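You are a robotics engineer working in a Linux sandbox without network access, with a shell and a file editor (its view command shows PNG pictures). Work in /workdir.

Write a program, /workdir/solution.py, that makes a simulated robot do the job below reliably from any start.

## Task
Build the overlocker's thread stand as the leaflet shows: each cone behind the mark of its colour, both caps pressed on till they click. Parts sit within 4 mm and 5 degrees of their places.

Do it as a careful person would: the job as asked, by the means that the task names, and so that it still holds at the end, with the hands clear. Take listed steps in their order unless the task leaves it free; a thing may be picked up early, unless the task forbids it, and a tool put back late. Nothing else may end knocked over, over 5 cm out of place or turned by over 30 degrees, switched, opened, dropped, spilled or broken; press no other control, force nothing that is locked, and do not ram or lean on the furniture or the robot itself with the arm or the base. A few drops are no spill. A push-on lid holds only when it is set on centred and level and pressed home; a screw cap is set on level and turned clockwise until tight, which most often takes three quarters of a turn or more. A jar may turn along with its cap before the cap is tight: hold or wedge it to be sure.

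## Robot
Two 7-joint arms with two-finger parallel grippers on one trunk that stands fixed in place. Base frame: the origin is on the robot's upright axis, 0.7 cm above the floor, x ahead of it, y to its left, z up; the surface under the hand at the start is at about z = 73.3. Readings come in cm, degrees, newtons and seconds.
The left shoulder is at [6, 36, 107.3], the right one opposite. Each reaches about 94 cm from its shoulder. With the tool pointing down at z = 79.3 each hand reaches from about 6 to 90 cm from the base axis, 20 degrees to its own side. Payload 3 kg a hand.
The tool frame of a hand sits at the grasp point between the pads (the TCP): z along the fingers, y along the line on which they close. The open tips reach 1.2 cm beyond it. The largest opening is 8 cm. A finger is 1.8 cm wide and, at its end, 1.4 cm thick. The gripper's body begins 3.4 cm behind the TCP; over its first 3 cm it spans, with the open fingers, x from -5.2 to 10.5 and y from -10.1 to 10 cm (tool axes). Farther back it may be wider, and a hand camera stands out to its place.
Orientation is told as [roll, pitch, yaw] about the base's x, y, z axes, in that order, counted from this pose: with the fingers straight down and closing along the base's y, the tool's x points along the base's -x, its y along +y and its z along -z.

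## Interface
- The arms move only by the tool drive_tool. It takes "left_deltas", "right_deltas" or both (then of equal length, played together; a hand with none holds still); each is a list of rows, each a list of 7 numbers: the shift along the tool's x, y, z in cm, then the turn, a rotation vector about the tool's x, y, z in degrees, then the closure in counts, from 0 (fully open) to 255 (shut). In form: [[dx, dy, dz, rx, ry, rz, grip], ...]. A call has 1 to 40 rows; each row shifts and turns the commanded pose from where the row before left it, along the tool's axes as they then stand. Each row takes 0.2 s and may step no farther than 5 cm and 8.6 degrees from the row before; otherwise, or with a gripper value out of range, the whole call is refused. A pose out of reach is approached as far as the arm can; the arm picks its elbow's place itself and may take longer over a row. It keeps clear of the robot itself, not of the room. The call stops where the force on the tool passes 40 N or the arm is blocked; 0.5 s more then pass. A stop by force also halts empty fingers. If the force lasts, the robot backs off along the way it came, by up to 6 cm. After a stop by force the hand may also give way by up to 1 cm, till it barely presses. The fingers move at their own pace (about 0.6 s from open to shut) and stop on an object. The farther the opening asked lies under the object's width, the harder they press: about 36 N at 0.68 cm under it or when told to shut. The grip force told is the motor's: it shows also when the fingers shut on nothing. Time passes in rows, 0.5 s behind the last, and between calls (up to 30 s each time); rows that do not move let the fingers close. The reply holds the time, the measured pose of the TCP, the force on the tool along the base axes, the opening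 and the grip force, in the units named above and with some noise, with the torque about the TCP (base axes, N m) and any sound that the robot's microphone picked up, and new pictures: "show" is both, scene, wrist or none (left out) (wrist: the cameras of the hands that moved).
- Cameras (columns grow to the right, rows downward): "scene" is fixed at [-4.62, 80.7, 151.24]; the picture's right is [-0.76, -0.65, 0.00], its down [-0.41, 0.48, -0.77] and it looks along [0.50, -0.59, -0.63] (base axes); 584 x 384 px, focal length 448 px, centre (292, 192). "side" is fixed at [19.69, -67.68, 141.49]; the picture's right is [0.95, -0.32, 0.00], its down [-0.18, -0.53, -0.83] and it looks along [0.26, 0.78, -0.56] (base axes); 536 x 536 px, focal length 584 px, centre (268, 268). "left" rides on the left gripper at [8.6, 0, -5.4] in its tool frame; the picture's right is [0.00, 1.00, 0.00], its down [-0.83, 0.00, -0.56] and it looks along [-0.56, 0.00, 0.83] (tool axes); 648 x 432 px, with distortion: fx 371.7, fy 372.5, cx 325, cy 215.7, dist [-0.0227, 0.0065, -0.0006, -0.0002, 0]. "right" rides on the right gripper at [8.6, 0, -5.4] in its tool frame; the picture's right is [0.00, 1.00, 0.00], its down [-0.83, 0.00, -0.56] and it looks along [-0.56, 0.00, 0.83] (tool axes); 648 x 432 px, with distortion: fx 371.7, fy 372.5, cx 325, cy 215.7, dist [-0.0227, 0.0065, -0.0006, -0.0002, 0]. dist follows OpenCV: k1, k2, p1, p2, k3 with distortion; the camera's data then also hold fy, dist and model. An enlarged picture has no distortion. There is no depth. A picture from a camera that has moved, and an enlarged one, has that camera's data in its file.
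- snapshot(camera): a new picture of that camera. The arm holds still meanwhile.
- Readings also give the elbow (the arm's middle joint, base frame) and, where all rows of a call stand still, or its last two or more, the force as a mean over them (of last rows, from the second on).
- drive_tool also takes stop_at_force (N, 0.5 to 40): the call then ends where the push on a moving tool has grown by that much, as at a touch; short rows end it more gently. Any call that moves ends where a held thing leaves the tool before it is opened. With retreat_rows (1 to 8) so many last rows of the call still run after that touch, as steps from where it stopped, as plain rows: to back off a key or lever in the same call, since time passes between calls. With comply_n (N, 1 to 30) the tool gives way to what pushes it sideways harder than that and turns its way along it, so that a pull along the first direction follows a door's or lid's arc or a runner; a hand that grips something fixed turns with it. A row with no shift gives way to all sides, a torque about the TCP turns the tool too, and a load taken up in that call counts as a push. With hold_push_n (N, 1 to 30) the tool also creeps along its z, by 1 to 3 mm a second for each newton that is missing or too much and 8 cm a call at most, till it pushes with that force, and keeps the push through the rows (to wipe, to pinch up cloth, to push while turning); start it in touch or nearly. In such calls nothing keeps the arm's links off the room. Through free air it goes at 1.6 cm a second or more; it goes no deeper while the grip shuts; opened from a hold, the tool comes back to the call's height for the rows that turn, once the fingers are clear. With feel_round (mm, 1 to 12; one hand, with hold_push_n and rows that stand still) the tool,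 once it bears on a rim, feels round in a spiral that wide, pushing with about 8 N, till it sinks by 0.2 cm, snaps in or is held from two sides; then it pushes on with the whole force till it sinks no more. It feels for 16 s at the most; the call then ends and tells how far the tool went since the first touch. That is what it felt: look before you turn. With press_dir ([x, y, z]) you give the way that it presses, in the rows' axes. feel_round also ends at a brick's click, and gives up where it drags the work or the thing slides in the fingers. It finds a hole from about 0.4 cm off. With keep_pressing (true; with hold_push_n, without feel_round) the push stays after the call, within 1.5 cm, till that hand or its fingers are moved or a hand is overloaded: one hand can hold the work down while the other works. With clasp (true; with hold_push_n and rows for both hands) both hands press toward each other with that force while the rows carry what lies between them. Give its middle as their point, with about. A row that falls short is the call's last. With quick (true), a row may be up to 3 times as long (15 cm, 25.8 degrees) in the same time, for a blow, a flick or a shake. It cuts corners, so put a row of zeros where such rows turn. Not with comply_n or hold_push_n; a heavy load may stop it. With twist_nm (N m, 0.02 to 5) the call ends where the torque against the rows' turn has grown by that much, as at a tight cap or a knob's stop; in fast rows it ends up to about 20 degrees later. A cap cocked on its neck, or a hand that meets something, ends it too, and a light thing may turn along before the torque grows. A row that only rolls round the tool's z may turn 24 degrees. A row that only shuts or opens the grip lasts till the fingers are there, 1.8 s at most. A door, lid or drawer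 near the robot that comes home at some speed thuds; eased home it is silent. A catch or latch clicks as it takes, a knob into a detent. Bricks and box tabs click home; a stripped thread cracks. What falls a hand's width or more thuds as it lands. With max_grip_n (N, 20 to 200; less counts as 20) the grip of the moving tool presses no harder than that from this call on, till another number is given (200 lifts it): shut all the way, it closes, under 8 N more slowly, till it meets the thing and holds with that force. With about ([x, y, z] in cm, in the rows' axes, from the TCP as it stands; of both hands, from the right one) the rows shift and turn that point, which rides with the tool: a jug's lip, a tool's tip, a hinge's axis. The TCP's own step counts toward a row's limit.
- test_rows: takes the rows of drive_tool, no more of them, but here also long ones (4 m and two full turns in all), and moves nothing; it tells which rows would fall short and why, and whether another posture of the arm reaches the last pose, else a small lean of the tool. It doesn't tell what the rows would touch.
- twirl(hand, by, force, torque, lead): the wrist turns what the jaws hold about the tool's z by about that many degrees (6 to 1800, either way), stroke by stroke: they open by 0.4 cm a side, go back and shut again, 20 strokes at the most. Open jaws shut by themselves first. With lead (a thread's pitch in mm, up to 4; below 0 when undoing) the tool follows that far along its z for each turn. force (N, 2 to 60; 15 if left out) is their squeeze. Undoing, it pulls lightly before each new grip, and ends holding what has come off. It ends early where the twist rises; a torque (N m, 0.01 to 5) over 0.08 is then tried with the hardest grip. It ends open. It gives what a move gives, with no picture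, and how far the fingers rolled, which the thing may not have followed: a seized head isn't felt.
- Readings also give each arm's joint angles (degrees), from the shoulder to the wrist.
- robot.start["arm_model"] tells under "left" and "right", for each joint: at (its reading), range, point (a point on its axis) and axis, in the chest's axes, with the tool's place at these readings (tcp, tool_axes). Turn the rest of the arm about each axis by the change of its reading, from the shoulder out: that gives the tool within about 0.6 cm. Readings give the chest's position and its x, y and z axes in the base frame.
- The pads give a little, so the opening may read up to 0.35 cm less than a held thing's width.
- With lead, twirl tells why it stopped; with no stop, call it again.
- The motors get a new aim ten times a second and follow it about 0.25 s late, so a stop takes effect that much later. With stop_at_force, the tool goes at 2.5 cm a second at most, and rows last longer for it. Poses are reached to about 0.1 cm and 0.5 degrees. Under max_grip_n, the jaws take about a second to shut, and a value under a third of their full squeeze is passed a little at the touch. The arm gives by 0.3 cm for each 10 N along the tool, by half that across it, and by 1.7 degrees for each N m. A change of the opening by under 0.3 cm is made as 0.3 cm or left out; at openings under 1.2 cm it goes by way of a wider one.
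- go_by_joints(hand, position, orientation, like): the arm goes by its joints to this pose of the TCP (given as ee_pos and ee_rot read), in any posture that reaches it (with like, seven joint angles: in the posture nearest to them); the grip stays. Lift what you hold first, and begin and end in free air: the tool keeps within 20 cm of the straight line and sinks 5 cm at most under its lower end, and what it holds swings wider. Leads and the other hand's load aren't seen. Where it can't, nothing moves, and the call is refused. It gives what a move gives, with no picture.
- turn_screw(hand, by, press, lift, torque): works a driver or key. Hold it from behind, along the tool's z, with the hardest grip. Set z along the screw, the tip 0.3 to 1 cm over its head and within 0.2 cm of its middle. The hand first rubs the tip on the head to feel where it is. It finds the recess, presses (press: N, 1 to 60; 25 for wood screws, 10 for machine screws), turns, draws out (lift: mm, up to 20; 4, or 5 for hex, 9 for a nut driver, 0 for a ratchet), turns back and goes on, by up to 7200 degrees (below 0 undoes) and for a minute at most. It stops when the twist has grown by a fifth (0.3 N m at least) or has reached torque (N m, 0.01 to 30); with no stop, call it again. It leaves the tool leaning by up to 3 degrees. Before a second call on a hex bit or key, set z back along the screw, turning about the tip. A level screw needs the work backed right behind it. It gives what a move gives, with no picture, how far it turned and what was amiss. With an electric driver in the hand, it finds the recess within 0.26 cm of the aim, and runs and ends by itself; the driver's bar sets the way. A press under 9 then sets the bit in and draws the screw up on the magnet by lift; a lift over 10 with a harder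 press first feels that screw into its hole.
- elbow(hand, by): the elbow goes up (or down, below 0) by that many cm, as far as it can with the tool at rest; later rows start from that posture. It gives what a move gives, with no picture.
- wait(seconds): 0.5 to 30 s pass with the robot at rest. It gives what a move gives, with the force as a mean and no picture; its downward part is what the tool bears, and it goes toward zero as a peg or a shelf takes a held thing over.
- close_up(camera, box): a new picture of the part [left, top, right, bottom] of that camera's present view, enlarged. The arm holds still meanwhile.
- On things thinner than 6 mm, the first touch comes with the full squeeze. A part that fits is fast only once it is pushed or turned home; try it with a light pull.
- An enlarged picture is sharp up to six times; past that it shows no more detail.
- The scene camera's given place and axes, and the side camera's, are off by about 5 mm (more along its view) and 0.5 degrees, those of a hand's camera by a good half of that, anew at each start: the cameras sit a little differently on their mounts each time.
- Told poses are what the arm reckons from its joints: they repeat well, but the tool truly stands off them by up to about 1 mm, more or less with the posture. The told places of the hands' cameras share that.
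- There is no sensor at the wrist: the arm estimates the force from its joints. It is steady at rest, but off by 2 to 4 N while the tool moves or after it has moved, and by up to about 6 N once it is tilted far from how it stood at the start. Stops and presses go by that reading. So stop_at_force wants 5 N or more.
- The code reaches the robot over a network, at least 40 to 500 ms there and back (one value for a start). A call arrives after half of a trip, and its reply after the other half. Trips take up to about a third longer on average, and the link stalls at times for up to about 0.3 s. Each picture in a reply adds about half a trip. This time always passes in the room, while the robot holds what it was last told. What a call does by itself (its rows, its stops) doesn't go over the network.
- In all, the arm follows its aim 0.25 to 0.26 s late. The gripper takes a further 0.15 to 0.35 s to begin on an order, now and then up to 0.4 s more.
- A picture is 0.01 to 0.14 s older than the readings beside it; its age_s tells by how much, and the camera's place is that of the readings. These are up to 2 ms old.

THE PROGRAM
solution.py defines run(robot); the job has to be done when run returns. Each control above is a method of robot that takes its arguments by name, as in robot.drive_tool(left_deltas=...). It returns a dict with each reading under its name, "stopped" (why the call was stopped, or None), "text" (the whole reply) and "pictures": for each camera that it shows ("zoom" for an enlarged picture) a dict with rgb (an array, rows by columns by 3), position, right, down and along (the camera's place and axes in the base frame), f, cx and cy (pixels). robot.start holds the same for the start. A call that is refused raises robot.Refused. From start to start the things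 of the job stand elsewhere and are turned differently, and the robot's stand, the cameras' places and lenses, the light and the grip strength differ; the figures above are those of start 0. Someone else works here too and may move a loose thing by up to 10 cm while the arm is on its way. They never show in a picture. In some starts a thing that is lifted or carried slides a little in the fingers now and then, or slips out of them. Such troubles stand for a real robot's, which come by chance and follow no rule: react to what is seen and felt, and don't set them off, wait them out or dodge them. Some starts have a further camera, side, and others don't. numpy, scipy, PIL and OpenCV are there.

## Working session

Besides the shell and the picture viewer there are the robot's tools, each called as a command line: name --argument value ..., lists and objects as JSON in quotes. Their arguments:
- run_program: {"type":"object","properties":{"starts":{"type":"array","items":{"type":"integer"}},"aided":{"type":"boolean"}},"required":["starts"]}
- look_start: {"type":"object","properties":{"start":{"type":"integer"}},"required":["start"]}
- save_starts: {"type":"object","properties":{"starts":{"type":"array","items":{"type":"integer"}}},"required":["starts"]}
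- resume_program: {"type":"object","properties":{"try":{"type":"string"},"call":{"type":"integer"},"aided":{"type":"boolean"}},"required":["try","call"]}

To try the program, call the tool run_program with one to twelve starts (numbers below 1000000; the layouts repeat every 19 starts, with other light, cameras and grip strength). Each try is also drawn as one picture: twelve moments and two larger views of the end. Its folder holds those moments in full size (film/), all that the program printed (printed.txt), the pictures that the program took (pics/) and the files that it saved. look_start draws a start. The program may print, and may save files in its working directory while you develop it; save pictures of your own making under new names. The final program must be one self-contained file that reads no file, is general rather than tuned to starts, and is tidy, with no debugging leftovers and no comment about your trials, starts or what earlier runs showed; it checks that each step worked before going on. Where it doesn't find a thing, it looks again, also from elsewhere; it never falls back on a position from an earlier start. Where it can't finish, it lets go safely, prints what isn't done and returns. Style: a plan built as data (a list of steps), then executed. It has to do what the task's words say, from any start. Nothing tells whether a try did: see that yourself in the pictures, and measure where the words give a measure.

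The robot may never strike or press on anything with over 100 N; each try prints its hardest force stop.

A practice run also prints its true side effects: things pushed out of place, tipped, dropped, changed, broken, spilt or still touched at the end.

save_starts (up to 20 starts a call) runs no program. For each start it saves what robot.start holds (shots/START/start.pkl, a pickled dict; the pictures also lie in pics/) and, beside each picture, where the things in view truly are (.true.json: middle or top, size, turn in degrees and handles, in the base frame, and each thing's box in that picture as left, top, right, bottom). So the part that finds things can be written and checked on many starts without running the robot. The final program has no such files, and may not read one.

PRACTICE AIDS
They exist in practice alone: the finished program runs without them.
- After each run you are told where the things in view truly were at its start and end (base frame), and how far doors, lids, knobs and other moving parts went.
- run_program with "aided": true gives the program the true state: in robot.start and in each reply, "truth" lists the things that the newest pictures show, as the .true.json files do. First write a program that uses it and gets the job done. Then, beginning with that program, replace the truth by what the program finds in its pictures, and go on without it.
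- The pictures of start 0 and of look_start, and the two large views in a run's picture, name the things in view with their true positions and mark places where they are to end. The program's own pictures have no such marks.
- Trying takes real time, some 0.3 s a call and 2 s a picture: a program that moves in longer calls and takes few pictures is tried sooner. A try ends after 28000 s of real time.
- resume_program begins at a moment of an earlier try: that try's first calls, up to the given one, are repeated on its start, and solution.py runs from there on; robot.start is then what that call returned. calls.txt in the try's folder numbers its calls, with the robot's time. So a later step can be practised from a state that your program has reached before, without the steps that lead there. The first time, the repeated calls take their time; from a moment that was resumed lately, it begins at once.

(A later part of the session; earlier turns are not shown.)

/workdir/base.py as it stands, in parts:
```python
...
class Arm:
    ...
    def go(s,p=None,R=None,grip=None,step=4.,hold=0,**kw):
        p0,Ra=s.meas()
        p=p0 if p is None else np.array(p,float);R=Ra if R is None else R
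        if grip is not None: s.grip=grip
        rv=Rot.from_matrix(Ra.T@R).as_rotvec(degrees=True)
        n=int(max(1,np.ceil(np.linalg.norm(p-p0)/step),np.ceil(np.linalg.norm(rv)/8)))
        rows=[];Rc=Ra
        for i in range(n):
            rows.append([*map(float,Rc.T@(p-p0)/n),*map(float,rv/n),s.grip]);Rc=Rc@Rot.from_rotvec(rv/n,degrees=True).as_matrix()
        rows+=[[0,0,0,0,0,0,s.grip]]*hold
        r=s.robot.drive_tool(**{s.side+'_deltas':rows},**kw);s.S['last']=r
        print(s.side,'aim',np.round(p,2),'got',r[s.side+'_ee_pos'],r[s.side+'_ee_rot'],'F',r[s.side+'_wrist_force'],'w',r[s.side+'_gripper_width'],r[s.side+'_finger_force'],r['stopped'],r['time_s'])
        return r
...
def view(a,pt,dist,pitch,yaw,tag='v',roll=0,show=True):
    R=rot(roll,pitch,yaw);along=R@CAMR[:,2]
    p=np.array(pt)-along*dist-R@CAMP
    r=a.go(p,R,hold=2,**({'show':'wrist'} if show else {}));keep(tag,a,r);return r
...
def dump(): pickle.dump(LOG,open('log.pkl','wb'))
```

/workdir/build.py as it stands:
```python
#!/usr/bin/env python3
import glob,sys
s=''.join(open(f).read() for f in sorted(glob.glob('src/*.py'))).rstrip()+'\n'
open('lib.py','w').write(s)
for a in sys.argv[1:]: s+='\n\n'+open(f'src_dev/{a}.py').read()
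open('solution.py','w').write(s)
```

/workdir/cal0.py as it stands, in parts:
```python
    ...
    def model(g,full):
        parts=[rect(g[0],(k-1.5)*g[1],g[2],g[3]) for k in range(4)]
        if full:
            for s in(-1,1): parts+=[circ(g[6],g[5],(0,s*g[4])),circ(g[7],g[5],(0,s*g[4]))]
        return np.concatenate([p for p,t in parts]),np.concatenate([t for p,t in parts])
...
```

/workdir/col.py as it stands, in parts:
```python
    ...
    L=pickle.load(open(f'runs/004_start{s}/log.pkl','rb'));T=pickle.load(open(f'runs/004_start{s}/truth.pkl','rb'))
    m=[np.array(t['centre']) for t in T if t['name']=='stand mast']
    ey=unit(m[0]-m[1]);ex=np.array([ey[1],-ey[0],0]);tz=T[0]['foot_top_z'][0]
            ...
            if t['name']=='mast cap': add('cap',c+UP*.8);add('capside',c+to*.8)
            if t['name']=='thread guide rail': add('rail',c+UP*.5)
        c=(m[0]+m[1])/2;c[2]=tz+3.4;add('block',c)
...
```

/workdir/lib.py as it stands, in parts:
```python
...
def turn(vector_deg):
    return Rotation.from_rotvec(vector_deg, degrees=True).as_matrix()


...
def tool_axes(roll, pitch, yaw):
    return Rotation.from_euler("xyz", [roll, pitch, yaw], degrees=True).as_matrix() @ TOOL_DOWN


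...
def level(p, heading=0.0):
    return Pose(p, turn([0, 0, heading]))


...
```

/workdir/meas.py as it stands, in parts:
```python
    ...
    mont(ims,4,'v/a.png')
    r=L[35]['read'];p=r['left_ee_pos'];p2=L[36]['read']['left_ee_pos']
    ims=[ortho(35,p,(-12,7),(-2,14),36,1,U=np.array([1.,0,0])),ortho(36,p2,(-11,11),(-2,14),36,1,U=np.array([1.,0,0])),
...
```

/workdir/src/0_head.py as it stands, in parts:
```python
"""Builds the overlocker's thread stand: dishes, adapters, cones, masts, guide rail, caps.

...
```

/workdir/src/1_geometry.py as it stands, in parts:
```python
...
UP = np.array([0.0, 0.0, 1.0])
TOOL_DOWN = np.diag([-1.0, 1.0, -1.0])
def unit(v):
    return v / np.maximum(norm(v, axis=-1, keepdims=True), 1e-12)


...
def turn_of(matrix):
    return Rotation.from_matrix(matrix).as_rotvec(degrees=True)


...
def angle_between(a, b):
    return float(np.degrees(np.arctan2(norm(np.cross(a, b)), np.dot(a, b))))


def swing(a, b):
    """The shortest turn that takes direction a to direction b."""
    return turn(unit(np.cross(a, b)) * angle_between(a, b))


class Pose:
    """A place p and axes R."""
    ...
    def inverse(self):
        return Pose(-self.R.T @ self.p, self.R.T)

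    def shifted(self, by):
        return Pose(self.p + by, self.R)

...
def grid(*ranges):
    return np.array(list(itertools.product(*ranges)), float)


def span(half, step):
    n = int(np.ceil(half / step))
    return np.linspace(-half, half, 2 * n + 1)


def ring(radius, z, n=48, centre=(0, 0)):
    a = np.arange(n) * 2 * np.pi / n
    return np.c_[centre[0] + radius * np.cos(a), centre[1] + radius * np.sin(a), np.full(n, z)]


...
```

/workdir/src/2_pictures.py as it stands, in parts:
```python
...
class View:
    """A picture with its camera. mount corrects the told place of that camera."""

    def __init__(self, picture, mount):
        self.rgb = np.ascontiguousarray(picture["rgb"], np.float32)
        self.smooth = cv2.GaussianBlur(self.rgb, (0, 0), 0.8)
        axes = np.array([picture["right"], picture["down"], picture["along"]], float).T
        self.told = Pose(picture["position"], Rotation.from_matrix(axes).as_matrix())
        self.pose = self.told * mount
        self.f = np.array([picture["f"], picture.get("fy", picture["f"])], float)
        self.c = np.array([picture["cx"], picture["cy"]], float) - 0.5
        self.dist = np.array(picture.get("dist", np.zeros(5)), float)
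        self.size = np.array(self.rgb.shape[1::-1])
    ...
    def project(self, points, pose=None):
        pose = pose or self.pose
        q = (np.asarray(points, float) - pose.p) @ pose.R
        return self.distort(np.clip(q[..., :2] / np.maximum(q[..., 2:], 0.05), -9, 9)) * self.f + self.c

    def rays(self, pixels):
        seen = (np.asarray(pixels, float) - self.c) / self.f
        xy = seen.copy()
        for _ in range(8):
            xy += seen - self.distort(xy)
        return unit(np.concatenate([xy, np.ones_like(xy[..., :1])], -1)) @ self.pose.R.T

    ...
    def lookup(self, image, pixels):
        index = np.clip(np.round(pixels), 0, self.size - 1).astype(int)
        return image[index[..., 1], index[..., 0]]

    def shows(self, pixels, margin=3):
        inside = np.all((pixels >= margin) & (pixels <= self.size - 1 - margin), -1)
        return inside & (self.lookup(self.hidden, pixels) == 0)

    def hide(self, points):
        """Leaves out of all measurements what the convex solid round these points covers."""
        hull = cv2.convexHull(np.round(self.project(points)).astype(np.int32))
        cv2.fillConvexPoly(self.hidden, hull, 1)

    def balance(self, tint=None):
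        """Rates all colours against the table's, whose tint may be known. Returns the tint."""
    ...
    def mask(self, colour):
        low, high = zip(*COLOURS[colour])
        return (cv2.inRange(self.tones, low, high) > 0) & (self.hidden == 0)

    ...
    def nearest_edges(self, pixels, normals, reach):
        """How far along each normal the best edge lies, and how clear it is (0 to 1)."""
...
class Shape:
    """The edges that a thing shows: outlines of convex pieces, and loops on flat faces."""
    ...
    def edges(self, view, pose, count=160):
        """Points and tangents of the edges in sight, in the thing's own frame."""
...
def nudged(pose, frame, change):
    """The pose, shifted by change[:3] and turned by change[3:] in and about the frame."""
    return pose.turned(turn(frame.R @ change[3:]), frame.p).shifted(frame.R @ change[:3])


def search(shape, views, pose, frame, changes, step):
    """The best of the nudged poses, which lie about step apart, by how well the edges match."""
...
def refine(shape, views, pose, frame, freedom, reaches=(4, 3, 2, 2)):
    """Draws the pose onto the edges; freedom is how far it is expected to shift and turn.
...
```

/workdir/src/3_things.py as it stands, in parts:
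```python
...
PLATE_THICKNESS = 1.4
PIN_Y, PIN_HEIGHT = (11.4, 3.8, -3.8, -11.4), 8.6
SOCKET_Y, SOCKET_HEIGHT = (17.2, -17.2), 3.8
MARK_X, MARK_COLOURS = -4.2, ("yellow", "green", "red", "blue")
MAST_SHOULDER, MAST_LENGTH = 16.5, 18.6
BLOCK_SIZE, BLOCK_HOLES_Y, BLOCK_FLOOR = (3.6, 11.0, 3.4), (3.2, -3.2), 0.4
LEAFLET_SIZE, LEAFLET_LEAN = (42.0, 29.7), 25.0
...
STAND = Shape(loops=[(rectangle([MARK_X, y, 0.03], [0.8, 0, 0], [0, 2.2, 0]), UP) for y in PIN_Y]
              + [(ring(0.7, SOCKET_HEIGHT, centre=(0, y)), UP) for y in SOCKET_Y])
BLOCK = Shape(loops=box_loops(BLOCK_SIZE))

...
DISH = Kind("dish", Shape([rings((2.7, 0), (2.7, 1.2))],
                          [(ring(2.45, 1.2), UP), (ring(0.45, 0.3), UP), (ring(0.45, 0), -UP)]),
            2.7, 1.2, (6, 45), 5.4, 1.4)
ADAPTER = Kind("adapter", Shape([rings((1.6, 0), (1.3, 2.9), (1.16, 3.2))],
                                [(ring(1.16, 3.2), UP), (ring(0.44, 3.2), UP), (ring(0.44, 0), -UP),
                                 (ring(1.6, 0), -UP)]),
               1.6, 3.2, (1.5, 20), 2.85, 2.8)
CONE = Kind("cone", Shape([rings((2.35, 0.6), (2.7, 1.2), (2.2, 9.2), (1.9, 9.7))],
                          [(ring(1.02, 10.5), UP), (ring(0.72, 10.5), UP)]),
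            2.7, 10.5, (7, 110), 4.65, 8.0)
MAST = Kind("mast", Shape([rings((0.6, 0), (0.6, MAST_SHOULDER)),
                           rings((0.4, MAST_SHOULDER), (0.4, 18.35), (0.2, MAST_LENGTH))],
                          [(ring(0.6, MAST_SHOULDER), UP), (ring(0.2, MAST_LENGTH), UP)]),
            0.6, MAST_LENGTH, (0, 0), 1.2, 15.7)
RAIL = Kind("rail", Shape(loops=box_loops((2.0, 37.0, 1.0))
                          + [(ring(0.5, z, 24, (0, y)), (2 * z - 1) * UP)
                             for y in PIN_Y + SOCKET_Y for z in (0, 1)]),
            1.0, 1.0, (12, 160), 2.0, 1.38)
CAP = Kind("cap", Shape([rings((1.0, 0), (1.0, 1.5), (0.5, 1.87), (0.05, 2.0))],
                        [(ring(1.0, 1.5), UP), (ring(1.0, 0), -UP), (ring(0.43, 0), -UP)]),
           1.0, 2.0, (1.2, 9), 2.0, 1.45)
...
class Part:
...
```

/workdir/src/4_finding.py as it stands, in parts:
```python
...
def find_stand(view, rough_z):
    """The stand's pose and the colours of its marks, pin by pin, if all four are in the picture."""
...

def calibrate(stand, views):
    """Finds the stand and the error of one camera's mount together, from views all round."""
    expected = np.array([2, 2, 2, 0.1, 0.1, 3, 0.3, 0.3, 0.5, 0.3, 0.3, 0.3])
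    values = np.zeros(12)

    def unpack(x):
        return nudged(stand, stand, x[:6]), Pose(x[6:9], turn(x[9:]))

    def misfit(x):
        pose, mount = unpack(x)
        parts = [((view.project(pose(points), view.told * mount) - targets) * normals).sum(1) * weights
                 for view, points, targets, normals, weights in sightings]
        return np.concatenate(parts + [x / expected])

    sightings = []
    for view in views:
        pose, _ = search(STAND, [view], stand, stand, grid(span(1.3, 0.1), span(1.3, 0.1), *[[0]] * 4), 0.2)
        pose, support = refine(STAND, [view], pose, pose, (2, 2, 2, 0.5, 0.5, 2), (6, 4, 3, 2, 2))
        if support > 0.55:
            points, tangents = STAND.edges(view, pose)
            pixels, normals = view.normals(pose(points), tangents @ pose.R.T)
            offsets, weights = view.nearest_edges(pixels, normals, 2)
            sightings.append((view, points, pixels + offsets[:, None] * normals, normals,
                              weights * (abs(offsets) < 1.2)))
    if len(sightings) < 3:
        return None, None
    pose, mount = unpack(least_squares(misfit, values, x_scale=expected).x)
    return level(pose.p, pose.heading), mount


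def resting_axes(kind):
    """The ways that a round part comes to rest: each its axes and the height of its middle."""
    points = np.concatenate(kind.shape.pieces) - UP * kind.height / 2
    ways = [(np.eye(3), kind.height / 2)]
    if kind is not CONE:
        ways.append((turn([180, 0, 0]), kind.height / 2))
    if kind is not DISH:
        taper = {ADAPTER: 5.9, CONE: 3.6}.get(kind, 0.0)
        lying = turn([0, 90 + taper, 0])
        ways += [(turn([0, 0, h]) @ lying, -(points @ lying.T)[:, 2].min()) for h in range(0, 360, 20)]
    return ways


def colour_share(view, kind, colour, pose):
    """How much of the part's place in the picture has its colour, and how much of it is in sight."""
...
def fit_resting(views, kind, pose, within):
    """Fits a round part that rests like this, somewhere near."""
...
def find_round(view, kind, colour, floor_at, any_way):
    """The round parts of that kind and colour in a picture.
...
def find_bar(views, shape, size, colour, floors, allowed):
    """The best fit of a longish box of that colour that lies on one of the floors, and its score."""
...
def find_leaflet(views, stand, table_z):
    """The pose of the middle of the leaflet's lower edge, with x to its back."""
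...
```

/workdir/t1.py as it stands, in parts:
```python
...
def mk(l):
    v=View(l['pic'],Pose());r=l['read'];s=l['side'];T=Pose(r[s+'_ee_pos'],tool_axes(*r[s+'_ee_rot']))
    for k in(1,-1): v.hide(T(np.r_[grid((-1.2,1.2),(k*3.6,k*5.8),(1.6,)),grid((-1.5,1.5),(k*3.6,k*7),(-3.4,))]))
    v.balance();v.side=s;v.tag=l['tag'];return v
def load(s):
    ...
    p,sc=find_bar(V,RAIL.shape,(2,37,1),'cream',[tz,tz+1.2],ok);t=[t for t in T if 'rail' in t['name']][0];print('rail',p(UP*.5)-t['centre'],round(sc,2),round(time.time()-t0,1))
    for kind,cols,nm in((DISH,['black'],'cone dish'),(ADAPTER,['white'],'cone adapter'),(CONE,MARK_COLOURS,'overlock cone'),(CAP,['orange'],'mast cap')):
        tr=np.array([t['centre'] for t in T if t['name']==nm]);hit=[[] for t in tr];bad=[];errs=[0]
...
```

View /workdir/v/a.png

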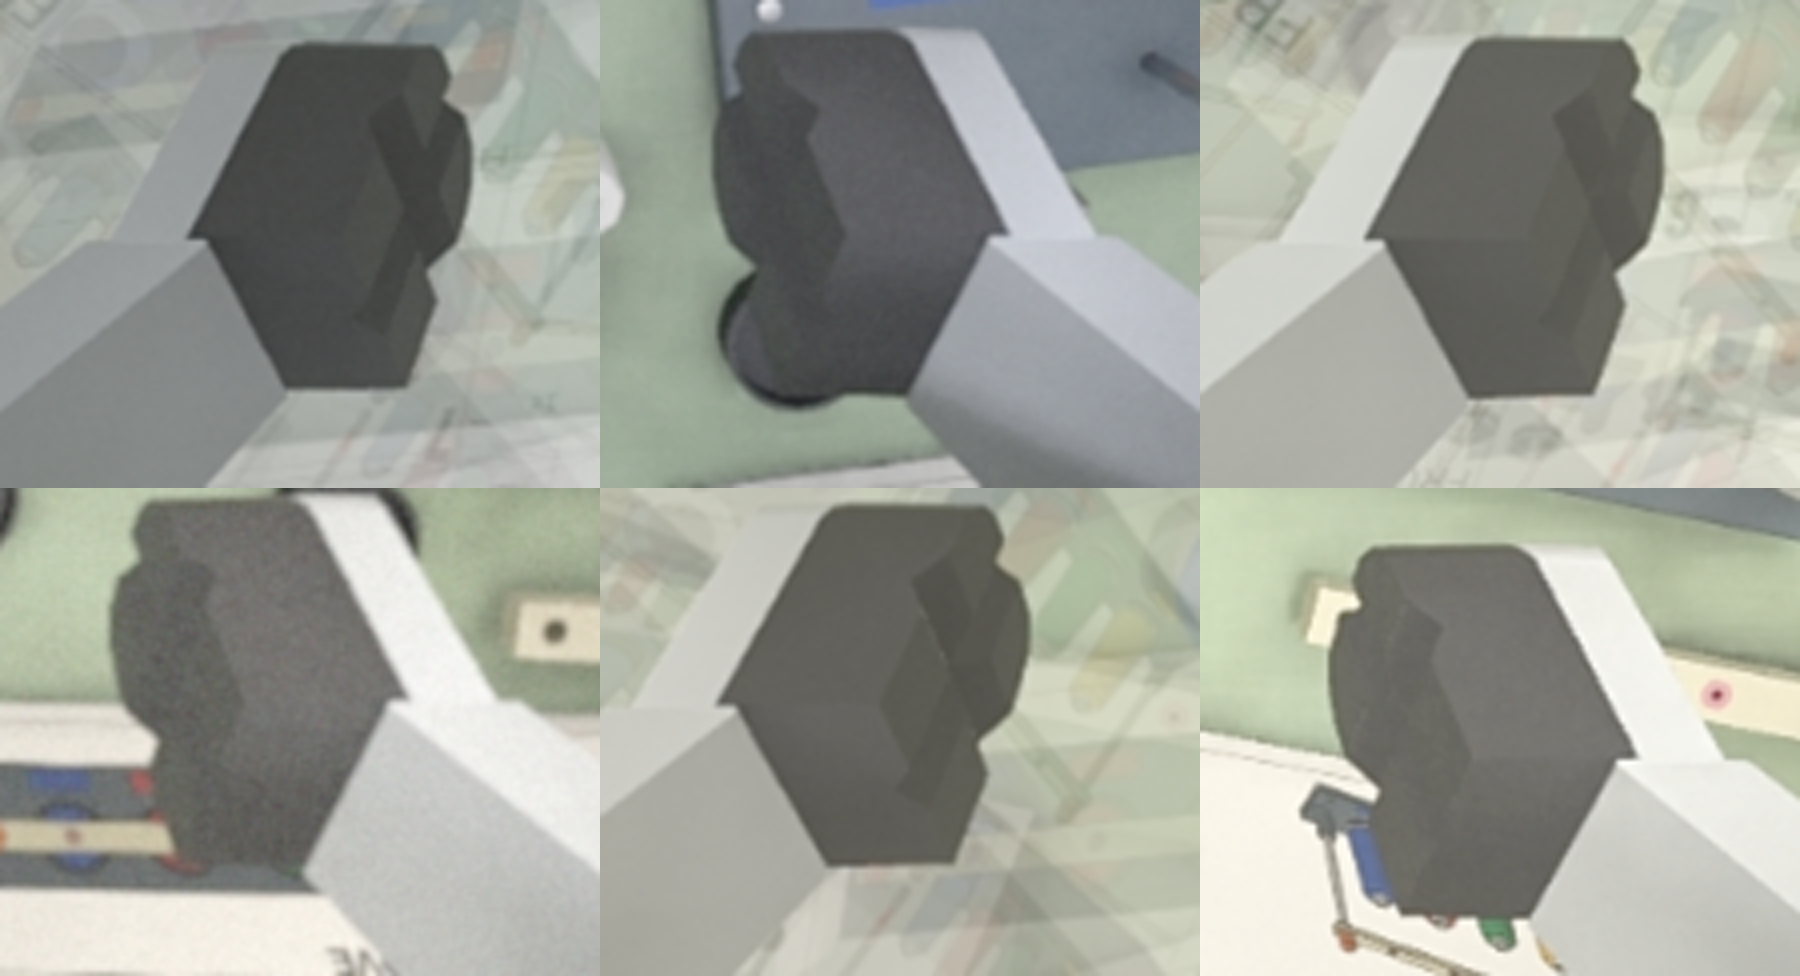

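```bash
cd /workdir; sed -i "s/v.balance();v.side=s;/v.balance();v.tool=T;v.side=s;/" t1.py; cat > t3.py <<'E'
from t1 import *
D={s:load(s) for s in (1,2,3,4,5,6,7,8,26)}
v=[v for v in D[1][0] if v.side=='left'][1]
px=np.array([(292,45),(435,45),(450,78),(445,98),(465,115),(472,165),(460,240),(428,272),(437,300),(408,386),(287,388),(207,239),(188,238),(277,58)])
xs=[.7,.7,.25,0,-.25,-.7,-.87,-.87,-.87,-.87,-.87,.87,.87,.87]
px=(px+.5)/4-.5+[70,310];C=v.tool.inverse()*v.pose;d=v.rays(px)@v.tool.R
P=C.p+d*((np.array(xs)-C.p[0])/d[:,0])[:,None];print(P)
obs=[]
for s,(V,T,_,F) in D.items():
  for side in('left','right'):
    vs=[v for v in V if v.side==side]
    import copy
    ws=[]
    for v in vs:
        w=copy.copy(v);w.hidden=v.hidden*0;w.pose=v.tool.inverse()*v.pose;ws.append(w)
    o=[]
    for k in(1,-1):
        sh=Shape(loops=[(P*[1,k,1],np.array([1.,0,0]))])
        p,_=search(sh,ws,Pose(),Pose(),grid([0],span(.6,.05),span(.6,.05),[0],[0],[0]),.05)
        p,sup=refine(sh,ws,p,Pose(),(0,1,1,0,0,0));c=p((P*[1,k,1]).mean(0));e=np.mean([w.pose.p for w in ws],0);o+=[e,unit(c-e)]
    obs.append(o)
obs=np.array(obs)
def off(o,h):
    # centre of the pair, given half gap h
    t=np.linalg.lstsq(np.c_[o[3],-o[1]],[0,2*h,0],rcond=None)[0];return o[0]+(t[0]*o[3]+t[1]*o[1])/2
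print(P.mean(0))
for h in(4.2,4.25,4.3,4.35):
    a=np.array([off(o,h) for o in obs]);print(h,np.round(np.median(a,0),3).tolist(),a.std(0))
print(np.array([off(o,4.3) for o in obs]).T);print(obs[:,0].T)
E
python3 t3.py
```

```text
[[ 0.7  -4.95  1.16]
 [ 0.7  -3.92  1.16]
 [ 0.25 -3.94  1.23]
 [ 0.   -4.03  1.25]
 [-0.25 -3.95  1.29]
 [-0.7  -3.96  1.17]
 [-0.87 -3.92  0.64]
 [-0.87 -4.08  0.38]
 [-0.87 -3.94  0.16]
 [-0.87 -3.94 -0.47]
 [-0.87 -4.77 -0.49]
 [ 0.87 -4.77 -0.49]
 [ 0.87 -4.89 -0.48]
 [ 0.87 -4.9   0.9 ]]
[-0.07 -4.28  0.53]
4.2 [0.227, -0.005, 0.29] [0.03 0.04 0.12]
4.25 [0.126, -0.004, 0.357] [0.03 0.04 0.12]
4.3 [0.024, -0.003, 0.427] [0.02 0.04 0.12]
4.35 [-0.077, 0.0, 0.498] [0.02 0.04 0.12]
[[ 0.03  0.02 -0.    0.03  0.02 -0.01  0.06  0.03  0.03  0.02 -0.01  0.02  0.03  0.06  0.05 -0.   -0.01  0.07]
 [ 0.05  0.03  0.   -0.    0.03  0.04 -0.   -0.04 -0.04  0.01 -0.03 -0.02  0.04 -0.03 -0.03  0.01 -0.   -0.13]
 [ 0.43  0.41  0.4   0.5   0.35  0.44  0.4  -0.05  0.47  0.41  0.54  0.42  0.43  0.44  0.43  0.44  0.42  0.44]]
[[ 9.17  8.59  8.66  8.94  8.61  8.42  9.16  8.98  8.79  8.42  8.33  8.21  9.11  8.67  8.61  8.61  8.58  8.87]
 [ 0.25  0.23  0.06 -0.21  0.13  0.11 -0.27  0.09  0.02  0.23  0.06 -0.05  0.2   0.03  0.27  0.04  0.01 -0.37]
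 [-5.85 -5.61 -5.05 -5.23 -5.86 -5.37 -5.77 -5.97 -5.64 -5.68 -5.12 -5.03 -5.45 -5.37 -5.65 -5.4  -5.7  -5.65]]
```

```bash
cd /workdir; python3 - <<'E'
s=open('src/3_things.py').read()
s=s.replace('''BLOCK = Shape(''','''PAD_OUTLINE = np.array([(0.7, 5.02, 1.12), (0.7, 3.99, 1.12), (0.25, 4.01, 1.19), (0, 4.1, 1.21),
                        (-0.25, 4.02, 1.25), (-0.7, 4.03, 1.13), (-0.87, 3.99, 0.6), (-0.87, 4.15, 0.34),
                        (-0.87, 4.01, 0.12), (-0.87, 4.01, -0.51), (-0.87, 4.84, -0.53), (0.87, 4.84, -0.53),
                        (0.87, 4.96, -0.52), (0.87, 4.97, 0.86)])
OPEN_PADS = Shape(loops=[(PAD_OUTLINE * [1, sign, 1], np.eye(3)[0]) for sign in (1, -1)])
BLOCK = Shape(''')
open('src/3_things.py','w').write(s)
s=open('src/2_pictures.py').read()
s=s.replace('''    """A picture with its camera. mount corrects the told place of that camera."""

    def __init__(self, picture, mount):
''','''    """A picture by a hand's camera, with the tool's pose. mount corrects the camera's told place."""

    def __init__(self, picture, tool, mount):
        self.picture, self.tool = picture, tool
''')
open('src/2_pictures.py','w').write(s)
s=open('src/4_finding.py').read()
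a=s.index('def calibrate');b=s.index('def resting_axes')
s=s[:a]+'''def sighting(shape, view, pose, changes, freedom):
    """Where a shape's edges lie in one picture: its points, their pixels, normals and weights."""
    pose, _ = search(shape, [view], pose, pose, changes, 0.15)
    pose, support = refine(shape, [view], pose, pose, freedom, (6, 4, 3, 2, 2))
    points, tangents = shape.edges(view, pose)
    if support < 0.65 or len(points) < 120:
        return None
    pixels, normals = view.normals(pose(points), tangents @ pose.R.T)
    offsets, weights = view.nearest_edges(pixels, normals, 2)
    return points, pixels + offsets[:, None] * normals, normals, weights * (abs(offsets) < 1.2)


def calibrate(stand, views):
    """Finds the stand and the error of a camera's mount together, from the marks and the open pads."""
    marks = [(view, sighting(STAND, view, stand, grid(span(1.5, 0.15), span(1.5, 0.15), span(1, 0.5), [0], [0], [0]),
                             (2, 2, 2, 0.5, 0.5, 2))) for view in views]
    pads = [(view, sighting(OPEN_PADS, View(view.picture, view.tool, Pose()), view.tool,
                            grid(span(1, 0.15), span(0.7, 0.15), span(1, 0.15), [0], [0], [0]),
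                            (1, 1, 1, 0.3, 0.3, 0.3))) for view in views]
    marks, pads = ([pair for pair in pairs if pair[1]] for pairs in (marks, pads))
    expected = np.array([2, 2, 2, 0.1, 0.1, 3, 0.3, 0.3, 0.5, 0.3, 0.3, 0.3])

    def errors(x, view, seen, pose):
        points, targets, normals, weights = seen
        camera = view.told * Pose(x[6:9], turn(x[9:]))
        return ((view.project(pose(points), camera) - targets) * normals).sum(1) * weights

    def misfit(x):
        return np.concatenate([errors(x, view, seen, nudged(stand, stand, x[:6])) for view, seen in marks]
                              + [errors(x, view, seen, view.tool) / 2 for view, seen in pads] + [x / expected])

    while len(marks) >= 3:
        x = least_squares(misfit, np.zeros(12), x_scale=expected).x
        pose = nudged(stand, stand, x[:6])
        misses = [np.sqrt(np.mean(errors(x, view, seen, pose) ** 2)) for view, seen in marks]
        if max(misses) < 1.0:
            return level(pose.p, pose.heading), Pose(x[6:9], turn(x[9:]))
        marks.pop(int(np.argmax(misses)))
    return None, None


'''+s[b:]
open('src/4_finding.py','w').write(s)
s=open('t1.py').read()
s=s.replace("v=View(l['pic'],Pose());r=l['read'];s=l['side'];T=Pose(r[s+'_ee_pos'],tool_axes(*r[s+'_ee_rot']))","r=l['read'];s=l['side'];T=Pose(r[s+'_ee_pos'],tool_axes(*r[s+'_ee_rot']));v=View(l['pic'],T,Pose())")
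open('t1.py','w').write(s)
E
./build.py; sed -i 's/^        if max(misses) < 1.0:/        print(np.round(misses,2),len(pads),np.round(x[3:],2))\n&/' lib.py; python3 - <<'E'
import sys;sys.path.insert(0,'/workdir')
from t1 import *
for s in (1,2,3,4,5,6,7,8,26):
    V,T,(a,b),F=load(s);print(s,a.p-b.p,round(a.heading-b.heading,2),round(a.p[2]-1.4-T[0]['foot_top_z'][0],2))
E
```

```text
[0.37 0.27 0.19 0.2  0.26] 6 [ 0.08 -0.05  0.09  0.04 -0.25 -0.82 -0.23 -0.02 -0.12]
[0.19 0.15 0.19 0.18] 6 [ 0.06 -0.01  0.06  0.1   0.08 -0.14  0.04 -0.25  0.09]
1 [ 0.08 -0.01  0.  ] -0.06 0.02
[0.21 0.22 0.3  0.17 0.2  0.33] 6 [ 0.03 -0.07  0.09 -0.08 -0.35  0.15  0.02 -0.27 -0.16]
[0.18 0.24 0.19 0.2 ] 6 [-0.01 -0.05 -0.06 -0.29 -0.35 -0.08  0.08  0.19 -0.25]
2 [-0.07  0.03 -0.07] 0.06 -0.08
[0.38 0.26 0.2  0.24 0.22 0.25] 6 [ 0.05 -0.02  0.28 -0.05  0.14 -0.45  0.29 -0.12 -0.32]
[0.16 0.15 0.17 0.18] 6 [ 0.07 -0.03 -0.   -0.02  0.09  0.16 -0.28  0.12 -0.14]
3 [ 0.06 -0.03  0.03] 0.0 0.09
[0.22 0.22 0.21 0.15 0.18 0.27] 6 [-0.01 -0.03 -0.04 -0.38 -0.3  -0.72 -0.25  0.05  0.06]
[0.29 0.36 0.2  0.16] 6 [-0.02 -0.01  0.13  0.07 -0.29 -0.24 -0.14 -0.25  0.02]
4 [-0.02 -0.11  0.04] -0.13 0.08
[0.24 0.25 0.2  0.18 0.27 0.31] 6 [-0.01 -0.07 -0.13 -0.04 -0.06 -0.48  0.03  0.12  0.1 ]
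[0.26 0.3  0.25 0.21 0.22 0.24] 6 [ 0.01 -0.01  0.05  0.14  0.27 -0.09  0.28 -0.16  0.28]
5 [0.04 0.   0.01] -0.05 0.06
[0.26 0.35 0.37 0.32 0.21 0.3 ] 6 [-0.1  -0.08 -0.4  -0.03  0.04  0.15 -0.07 -0.19  0.37]
[0.21 0.29 0.17 0.26] 6 [-0.12 -0.08 -0.11 -0.08  0.07  0.58  0.1  -0.15  0.37]
6 [ 0.01 -0.01 -0.05] 0.11 -0.09
[0.31 0.29 0.15 0.23 0.24] 6 [ 0.05 -0.06  0.31 -0.   -0.46 -0.47  0.03  0.1  -0.02]
[0.32 0.2  0.16 0.21 0.21] 6 [-0.05 -0.04 -0.2   0.01 -0.05  0.01 -0.1   0.19 -0.13]
7 [ 0.01  0.12 -0.01] 0.2 0.02
[0.22 0.17 0.2  0.24] 6 [ 0.03 -0.05  0.23  0.21  0.09 -0.34 -0.1  -0.02 -0.04]
[0.16 0.19 0.22 0.15 0.17 0.19] 6 [ 0.08 -0.04 -0.06 -0.05 -0.03  0.01  0.18  0.13 -0.1 ]
8 [-0.08  0.03 -0.  ] 0.06 -0.03
[0.28 0.23 0.21 0.21 0.29] 6 [-0.07 -0.05  0.07 -0.12  0.07 -0.39 -0.04  0.16  0.04]
[0.73 0.46 0.35 0.47 0.43] 6 [-0.16 -0.11  0.08 -0.27 -0.05 -0.32 -0.13 -0.13 -0.14]
26 [-0.02 -0.01  0.03] -0.08 0.05
```

```bash
cd /workdir; cat > src/5_arm.py <<'E'
# ---------------------------------------------------------------- the arms

FULL_OPENING = 8.0
CAMERA = Pose([8.6, 0, -5.4], np.array([[0, 1, 0], [-0.8267, 0, -0.5626], [-0.5626, 0, 0.8267]]).T)
# Boxes in the tool's frame, each as its lowest and its highest corner.
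HAND_BOXES = [((-2.2, -10.3, -7.0), (2.2, 10.3, -3.4)), ((-2.9, -10.3, -12.5), (2.9, 10.3, -7.0)),
              ((-5.2, -2.5, -8.4), (-2.2, 2.5, -4.5)), ((7.2, -1.4, -8.3), (10.9, 1.4, -4.7)),
              ((2.2, -0.6, -10.0), (8.5, 0.6, -7.0)), ((-3.0, -9.3, -15.0), (3.0, 9.3, -11.0))]
FINGER_STEPS = [(0.3, 1.2, 1.6), (-0.7, 0.3, 1.95), (-1.6, -0.7, 2.3), (-3.4, -1.6, 2.65)]


class Trouble(Exception):
    """Something didn't go as it should; the step can be tried afresh."""


def hand_boxes(opening):
    fingers = [np.sort(np.array([(-0.95, opening / 2, top), (0.95, opening / 2 + thick, end)]) * [1, sign, 1], 0)
               for top, end, thick in FINGER_STEPS for sign in (1, -1)]
    return np.array(fingers + HAND_BOXES)


def box_corners(boxes):
    return np.concatenate([grid(*np.transpose(box)) for box in boxes])


BODY_CORNERS = box_corners(HAND_BOXES)


def lean_and_yaw(R):
    lean = swing(-UP, R[:, 2])
    return turn_of(lean), Pose(R=lean.T @ R @ TOOL_DOWN).heading


def wrapped(angle, middle=0.0):
    return (angle - middle + 180) % 360 - 180 + middle


class Linkage:
    """The joints of one arm: tells which poses it reaches, and where its wrist and forearm then are."""

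    def __init__(self, model, chest, sign):
        self.sign = sign
        self.at, self.limits = np.array(model["at"], float), np.array(model["range"], float)
        self.points, self.axes = chest(model["point"]), unit(np.array(model["axis"])) @ chest.R.T
        self.tool = chest * Pose(model["tcp"], Rotation.from_matrix(np.transpose(model["tool_axes"])).as_matrix())
        self.shoulder = self.points[0]

    def forward(self, joints):
        R, shift = np.tile(np.eye(3), (len(joints), 1, 1)), np.zeros((len(joints), 3))
        points, axes = [], []
        for point, axis, change in zip(self.points, self.axes, (joints - self.at).T):
            points.append(R @ point + shift)
            axes.append(R @ axis)
            R = R @ turn(axis * change[:, None])
            shift = points[-1] - R @ point
        return R @ self.tool.p + shift, R @ self.tool.R, np.stack(points, 1), np.stack(axes, 1)

    def polar(self, pose):
        """The pose as bearing, distance and height from the shoulder, the wrist's twist and the lean."""
        x, y, _ = pose.p - self.shoulder
        bearing = np.degrees(np.arctan2(y, x))
        lean, yaw = lean_and_yaw(pose.R)
        return np.r_[bearing, np.hypot(x, y), pose.p[2], wrapped(yaw - bearing, -45 * self.sign),
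                     turn([0, 0, -bearing]) @ lean]

    def from_polar(self, polar):
        bearing, distance, z, twist = polar[:4]
        return level([*self.shoulder[:2], z], bearing) * Pose([distance, 0, 0], turn(polar[4:]) @ tool_axes(0, 0, twist))

    def sweep(self, start, end, step):
        """Poses from start to end, round the shoulder and within the wrist's range."""
        a, b = self.polar(start), self.polar(end)
        change = b - a
        way = norm([np.radians(change[0]) * max(a[1], b[1]), change[1], change[2]])
        n = int(max(way / step, (abs(change[0] + change[3]) + norm(change[4:])) / (1.8 * step))) + 1
        return [self.from_polar(polar) for polar in np.linspace(a, b, n + 1)[1:]]

    def solve(self, poses, like=None):
        """Joint angles for the poses, with the elbow up or as in like, and how strained each posture is."""
        places, turns = np.array([pose.p for pose in poses]), np.array([pose.R for pose in poses])
        if like is None:
            polars = np.array([self.polar(pose) for pose in poses])
            joints = np.tile([0.0, 15, 0, 115, 0, 50, 0], (len(poses), 1))
            joints[:, 0], joints[:, 6] = -self.sign * polars[:, 0], self.sign * polars[:, 3]
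        else:
            joints = np.tile(np.array(like, float), (len(poses), 1))
        swivel = joints[:, 2].copy()
        for _ in range(25):
            p, R, points, axes = self.forward(joints)
            miss = np.c_[places - p, 0.5 * turn_of(turns @ R.transpose(0, 2, 1)), 0.05 * (swivel - joints[:, 2])]
            slopes = np.concatenate([np.radians(np.cross(axes, p[:, None] - points)), 0.5 * axes,
                                     np.tile(0.05 * np.eye(7)[:, 2:3], (len(poses), 1, 1))], 2)
            step = np.linalg.solve(slopes @ slopes.transpose(0, 2, 1) + 0.002 * np.eye(7), slopes @ miss[..., None])[..., 0]
            step /= np.maximum(1, abs(step).max(1, keepdims=True) / 20)
            joints = np.clip(joints + step, self.limits[:, 0] + 3, self.limits[:, 1] - 3)
            joints[:, 3] = np.maximum(joints[:, 3], 36)
        room = np.minimum(joints - self.limits[:, 0], self.limits[:, 1] - joints).min(1)
        strain = (np.maximum(62 - joints[:, 3], 0) / 12) ** 2 + (np.maximum(14 - room, 0) / 7) ** 2 \
            + (np.maximum(abs(joints[:, 4]) - 35, 0) / 30) ** 2 + (np.maximum(15 - joints[:, 5], 0) / 15) ** 2
        return joints, np.where(norm(miss[:, :6], axis=1) < 0.15, strain, np.inf)

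    def balls(self, joints):
        """The centres and radii of balls that cover the wrist and the forearm."""
        p, R, points, axes = self.forward(joints)
        wrist, aside, tool_z = points[:, 4], -self.sign * axes[:, 5], R[:, :, 2]
        back = axes[:, 4] * np.sign(((points[:, 3] - wrist) * axes[:, 4]).sum(1, keepdims=True))
        balls = [(p - 13 * tool_z, 4.7), (p - 17 * tool_z, 4.7), (p - 22 * tool_z, 4.8), (p - 26 * tool_z, 4.8),
                 (wrist - aside, 5.0), (wrist + 4 * aside, 5.0), (wrist + 8 * aside, 5.2),
                 (wrist + 9 * aside + 7 * back, 3.5), (wrist + 8 * aside + 13 * back, 3.5),
                 (wrist + 3 * aside + 19 * back, 5.5), (wrist + 24 * back, 6.0), (wrist + 32 * back, 6.0)]
        return np.stack([centre for centre, _ in balls], 1), np.array([radius for _, radius in balls])


class Link:
    """Passes calls on to the robot and keeps its newest readings."""

    def __init__(self, robot):
        self.robot, self.readings = robot, robot.start

    def call(self, name, **arguments):
        try:
            reply = getattr(self.robot, name)(**arguments)
        except self.robot.Refused as refusal:
            raise Trouble(f"{name} was refused: {refusal}") from refusal
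        if "left_ee_pos" in reply:
            self.readings = reply
        return reply


class Arm:
    def __init__(self, link, side):
        start = link.readings
        self.link, self.side, self.sign = link, side, 1 if side == "left" else -1
        chest = Pose(start["chest position"], np.transpose(start["chest axes"]))
        self.linkage = Linkage(start["arm_model"][side], chest, self.sign)
        self.parking = self.linkage.from_polar([55 * self.sign, 42, chest.p[2] + 5, -30 * self.sign, 0, 0, 0])
        self.mount = Pose()
        self.tint = None
        self.opening = FULL_OPENING
        self.held = None        # a Part whose pose is given in the tool's frame

    def reading(self, name):
        return self.link.readings[f"{self.side}_{name}"]

    @property
    def pose(self):
        return Pose(self.reading("ee_pos"), tool_axes(*self.reading("ee_rot")))

    @property
    def width(self):
        return self.reading("gripper_width")

    def drive(self, legs, **options):
        """Goes through the legs: each a pose and the longest shift of a row on the way there."""
        closure = int(round(255 * (1 - self.opening / FULL_OPENING)))
        stations = [self.pose]
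        for pose, step in legs:
            here = stations[-1]
            shift, twist = pose.p - here.p, turn_of(pose.R @ here.R.T)
            n = int(max(norm(shift) / step, norm(twist) / 8.4)) + 1
            stations += [Pose(here.p + shift * k / n, turn(twist * k / n) @ here.R) for k in range(1, n + 1)]
        steps = [a.inverse() * b for a, b in zip(stations, stations[1:])]
        rows = [[*step.p.tolist(), *turn_of(step.R).tolist(), closure] for step in steps]
        show = {"show": options.pop("show")} if "show" in options else {}
        for first in range(0, len(rows), 40):
            reply = self.link.call("drive_tool", **{f"{self.side}_deltas": rows[first:first + 40]}, **options,
                                   **(show if first + 40 >= len(rows) else {}))
            if reply["stopped"]:
                break
        self.check_hold()
        return reply

    def move(self, legs):
        """A drive through free air."""
        stopped = self.drive(legs)["stopped"]
        if stopped:
            raise Trouble(f"the {self.side} arm was stopped: {stopped}")

    def settle(self, pose, within=0.06, step=1.0):
        for _ in range(3):
            if norm(pose.p - self.pose.p) < within and norm(turn_of(pose.R @ self.pose.R.T)) < 3 * within:
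                return
            self.move([(pose, step), (pose, step)])
        if norm(pose.p - self.pose.p) > within + 0.25 or norm(turn_of(pose.R @ self.pose.R.T)) > 3 * within + 1.5:
            raise Trouble(f"the {self.side} arm doesn't get to its pose")

    def set_opening(self, opening):
        self.opening = float(np.clip(opening, 0, FULL_OPENING))
        return self.drive([(self.pose, 1.0)] * 2)

    def check_hold(self):
        if self.held and self.width < 0.4 * self.held.kind.width:
            name, self.held = self.held.kind.name, None
            raise Trouble(f"the {name} has slipped out of the fingers")

    def view_of(self, picture):
        view = View(picture, self.pose, self.mount)
        slack = 0.08 if self.mount.p.any() else 0.7
        for box in hand_boxes(self.width)[:2 * len(FINGER_STEPS)]:
            view.hide(self.pose(box_corners([box + [[-slack], [slack]]])))
        view.balance(self.tint)
        return view

    def look(self):
        return self.view_of(self.link.call("snapshot", camera=self.side)["pictures"][self.side])

    def look_closer(self, view, points):
        """An enlarged picture of these points, which lie in the present view."""
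        pixels = np.clip(view.project(points), 0, view.size)
        middle = (pixels.min(0) + pixels.max(0)) / 2
        half = np.minimum(view.size * max(1 / 12, (np.ptp(pixels, axis=0) / view.size).max() / 2), view.size / 2)
        middle = np.clip(middle, half, view.size - half)
        box = [int(round(edge)) for edge in np.r_[middle - half, middle + half]]
        return self.view_of(self.link.call("close_up", camera=self.side, box=box)["pictures"]["zoom"])


E
cat > src/6_room.py <<'E'
# ---------------------------------------------------------------- the room

ROUND_PARTS = [(DISH, "black"), (ADAPTER, "white"), (CAP, "orange")] + [(CONE, colour) for colour in MARK_COLOURS]
RAIL_SIZE, RAIL_REST_HEIGHT = (2.0, 37.0, 1.0), 1.2


def column(radius, bottom, top, centre=(0, 0)):
    """Points on the side and the top of an upright cylinder."""
    levels = [(radius, z) for z in np.linspace(bottom, top, int((top - bottom) / 0.8) + 2)]
    levels += [(r, top) for r in np.arange(radius - 0.8, 0, -0.8)]
    return np.concatenate([ring(r, z, int(9 * r) + 3, centre) for r, z in levels])


def slab(low, high, step=0.8):
    """Points on the top and round the foot of a box."""
    xs, ys = (np.linspace(a, b, int((b - a) / step) + 2) for a, b in zip(low[:2], high[:2]))
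    return np.r_[grid(xs, ys, [high[2]]), grid(xs[[0, -1]], ys, [low[2]])]


def box_skin(size):
    return slab(np.multiply(size, [-0.5, -0.5, 0]), np.multiply(size, [0.5, 0.5, 1]))


SKINS = {kind: column(kind.radius, 0, kind.height) for kind in (DISH, ADAPTER, MAST, CAP)}
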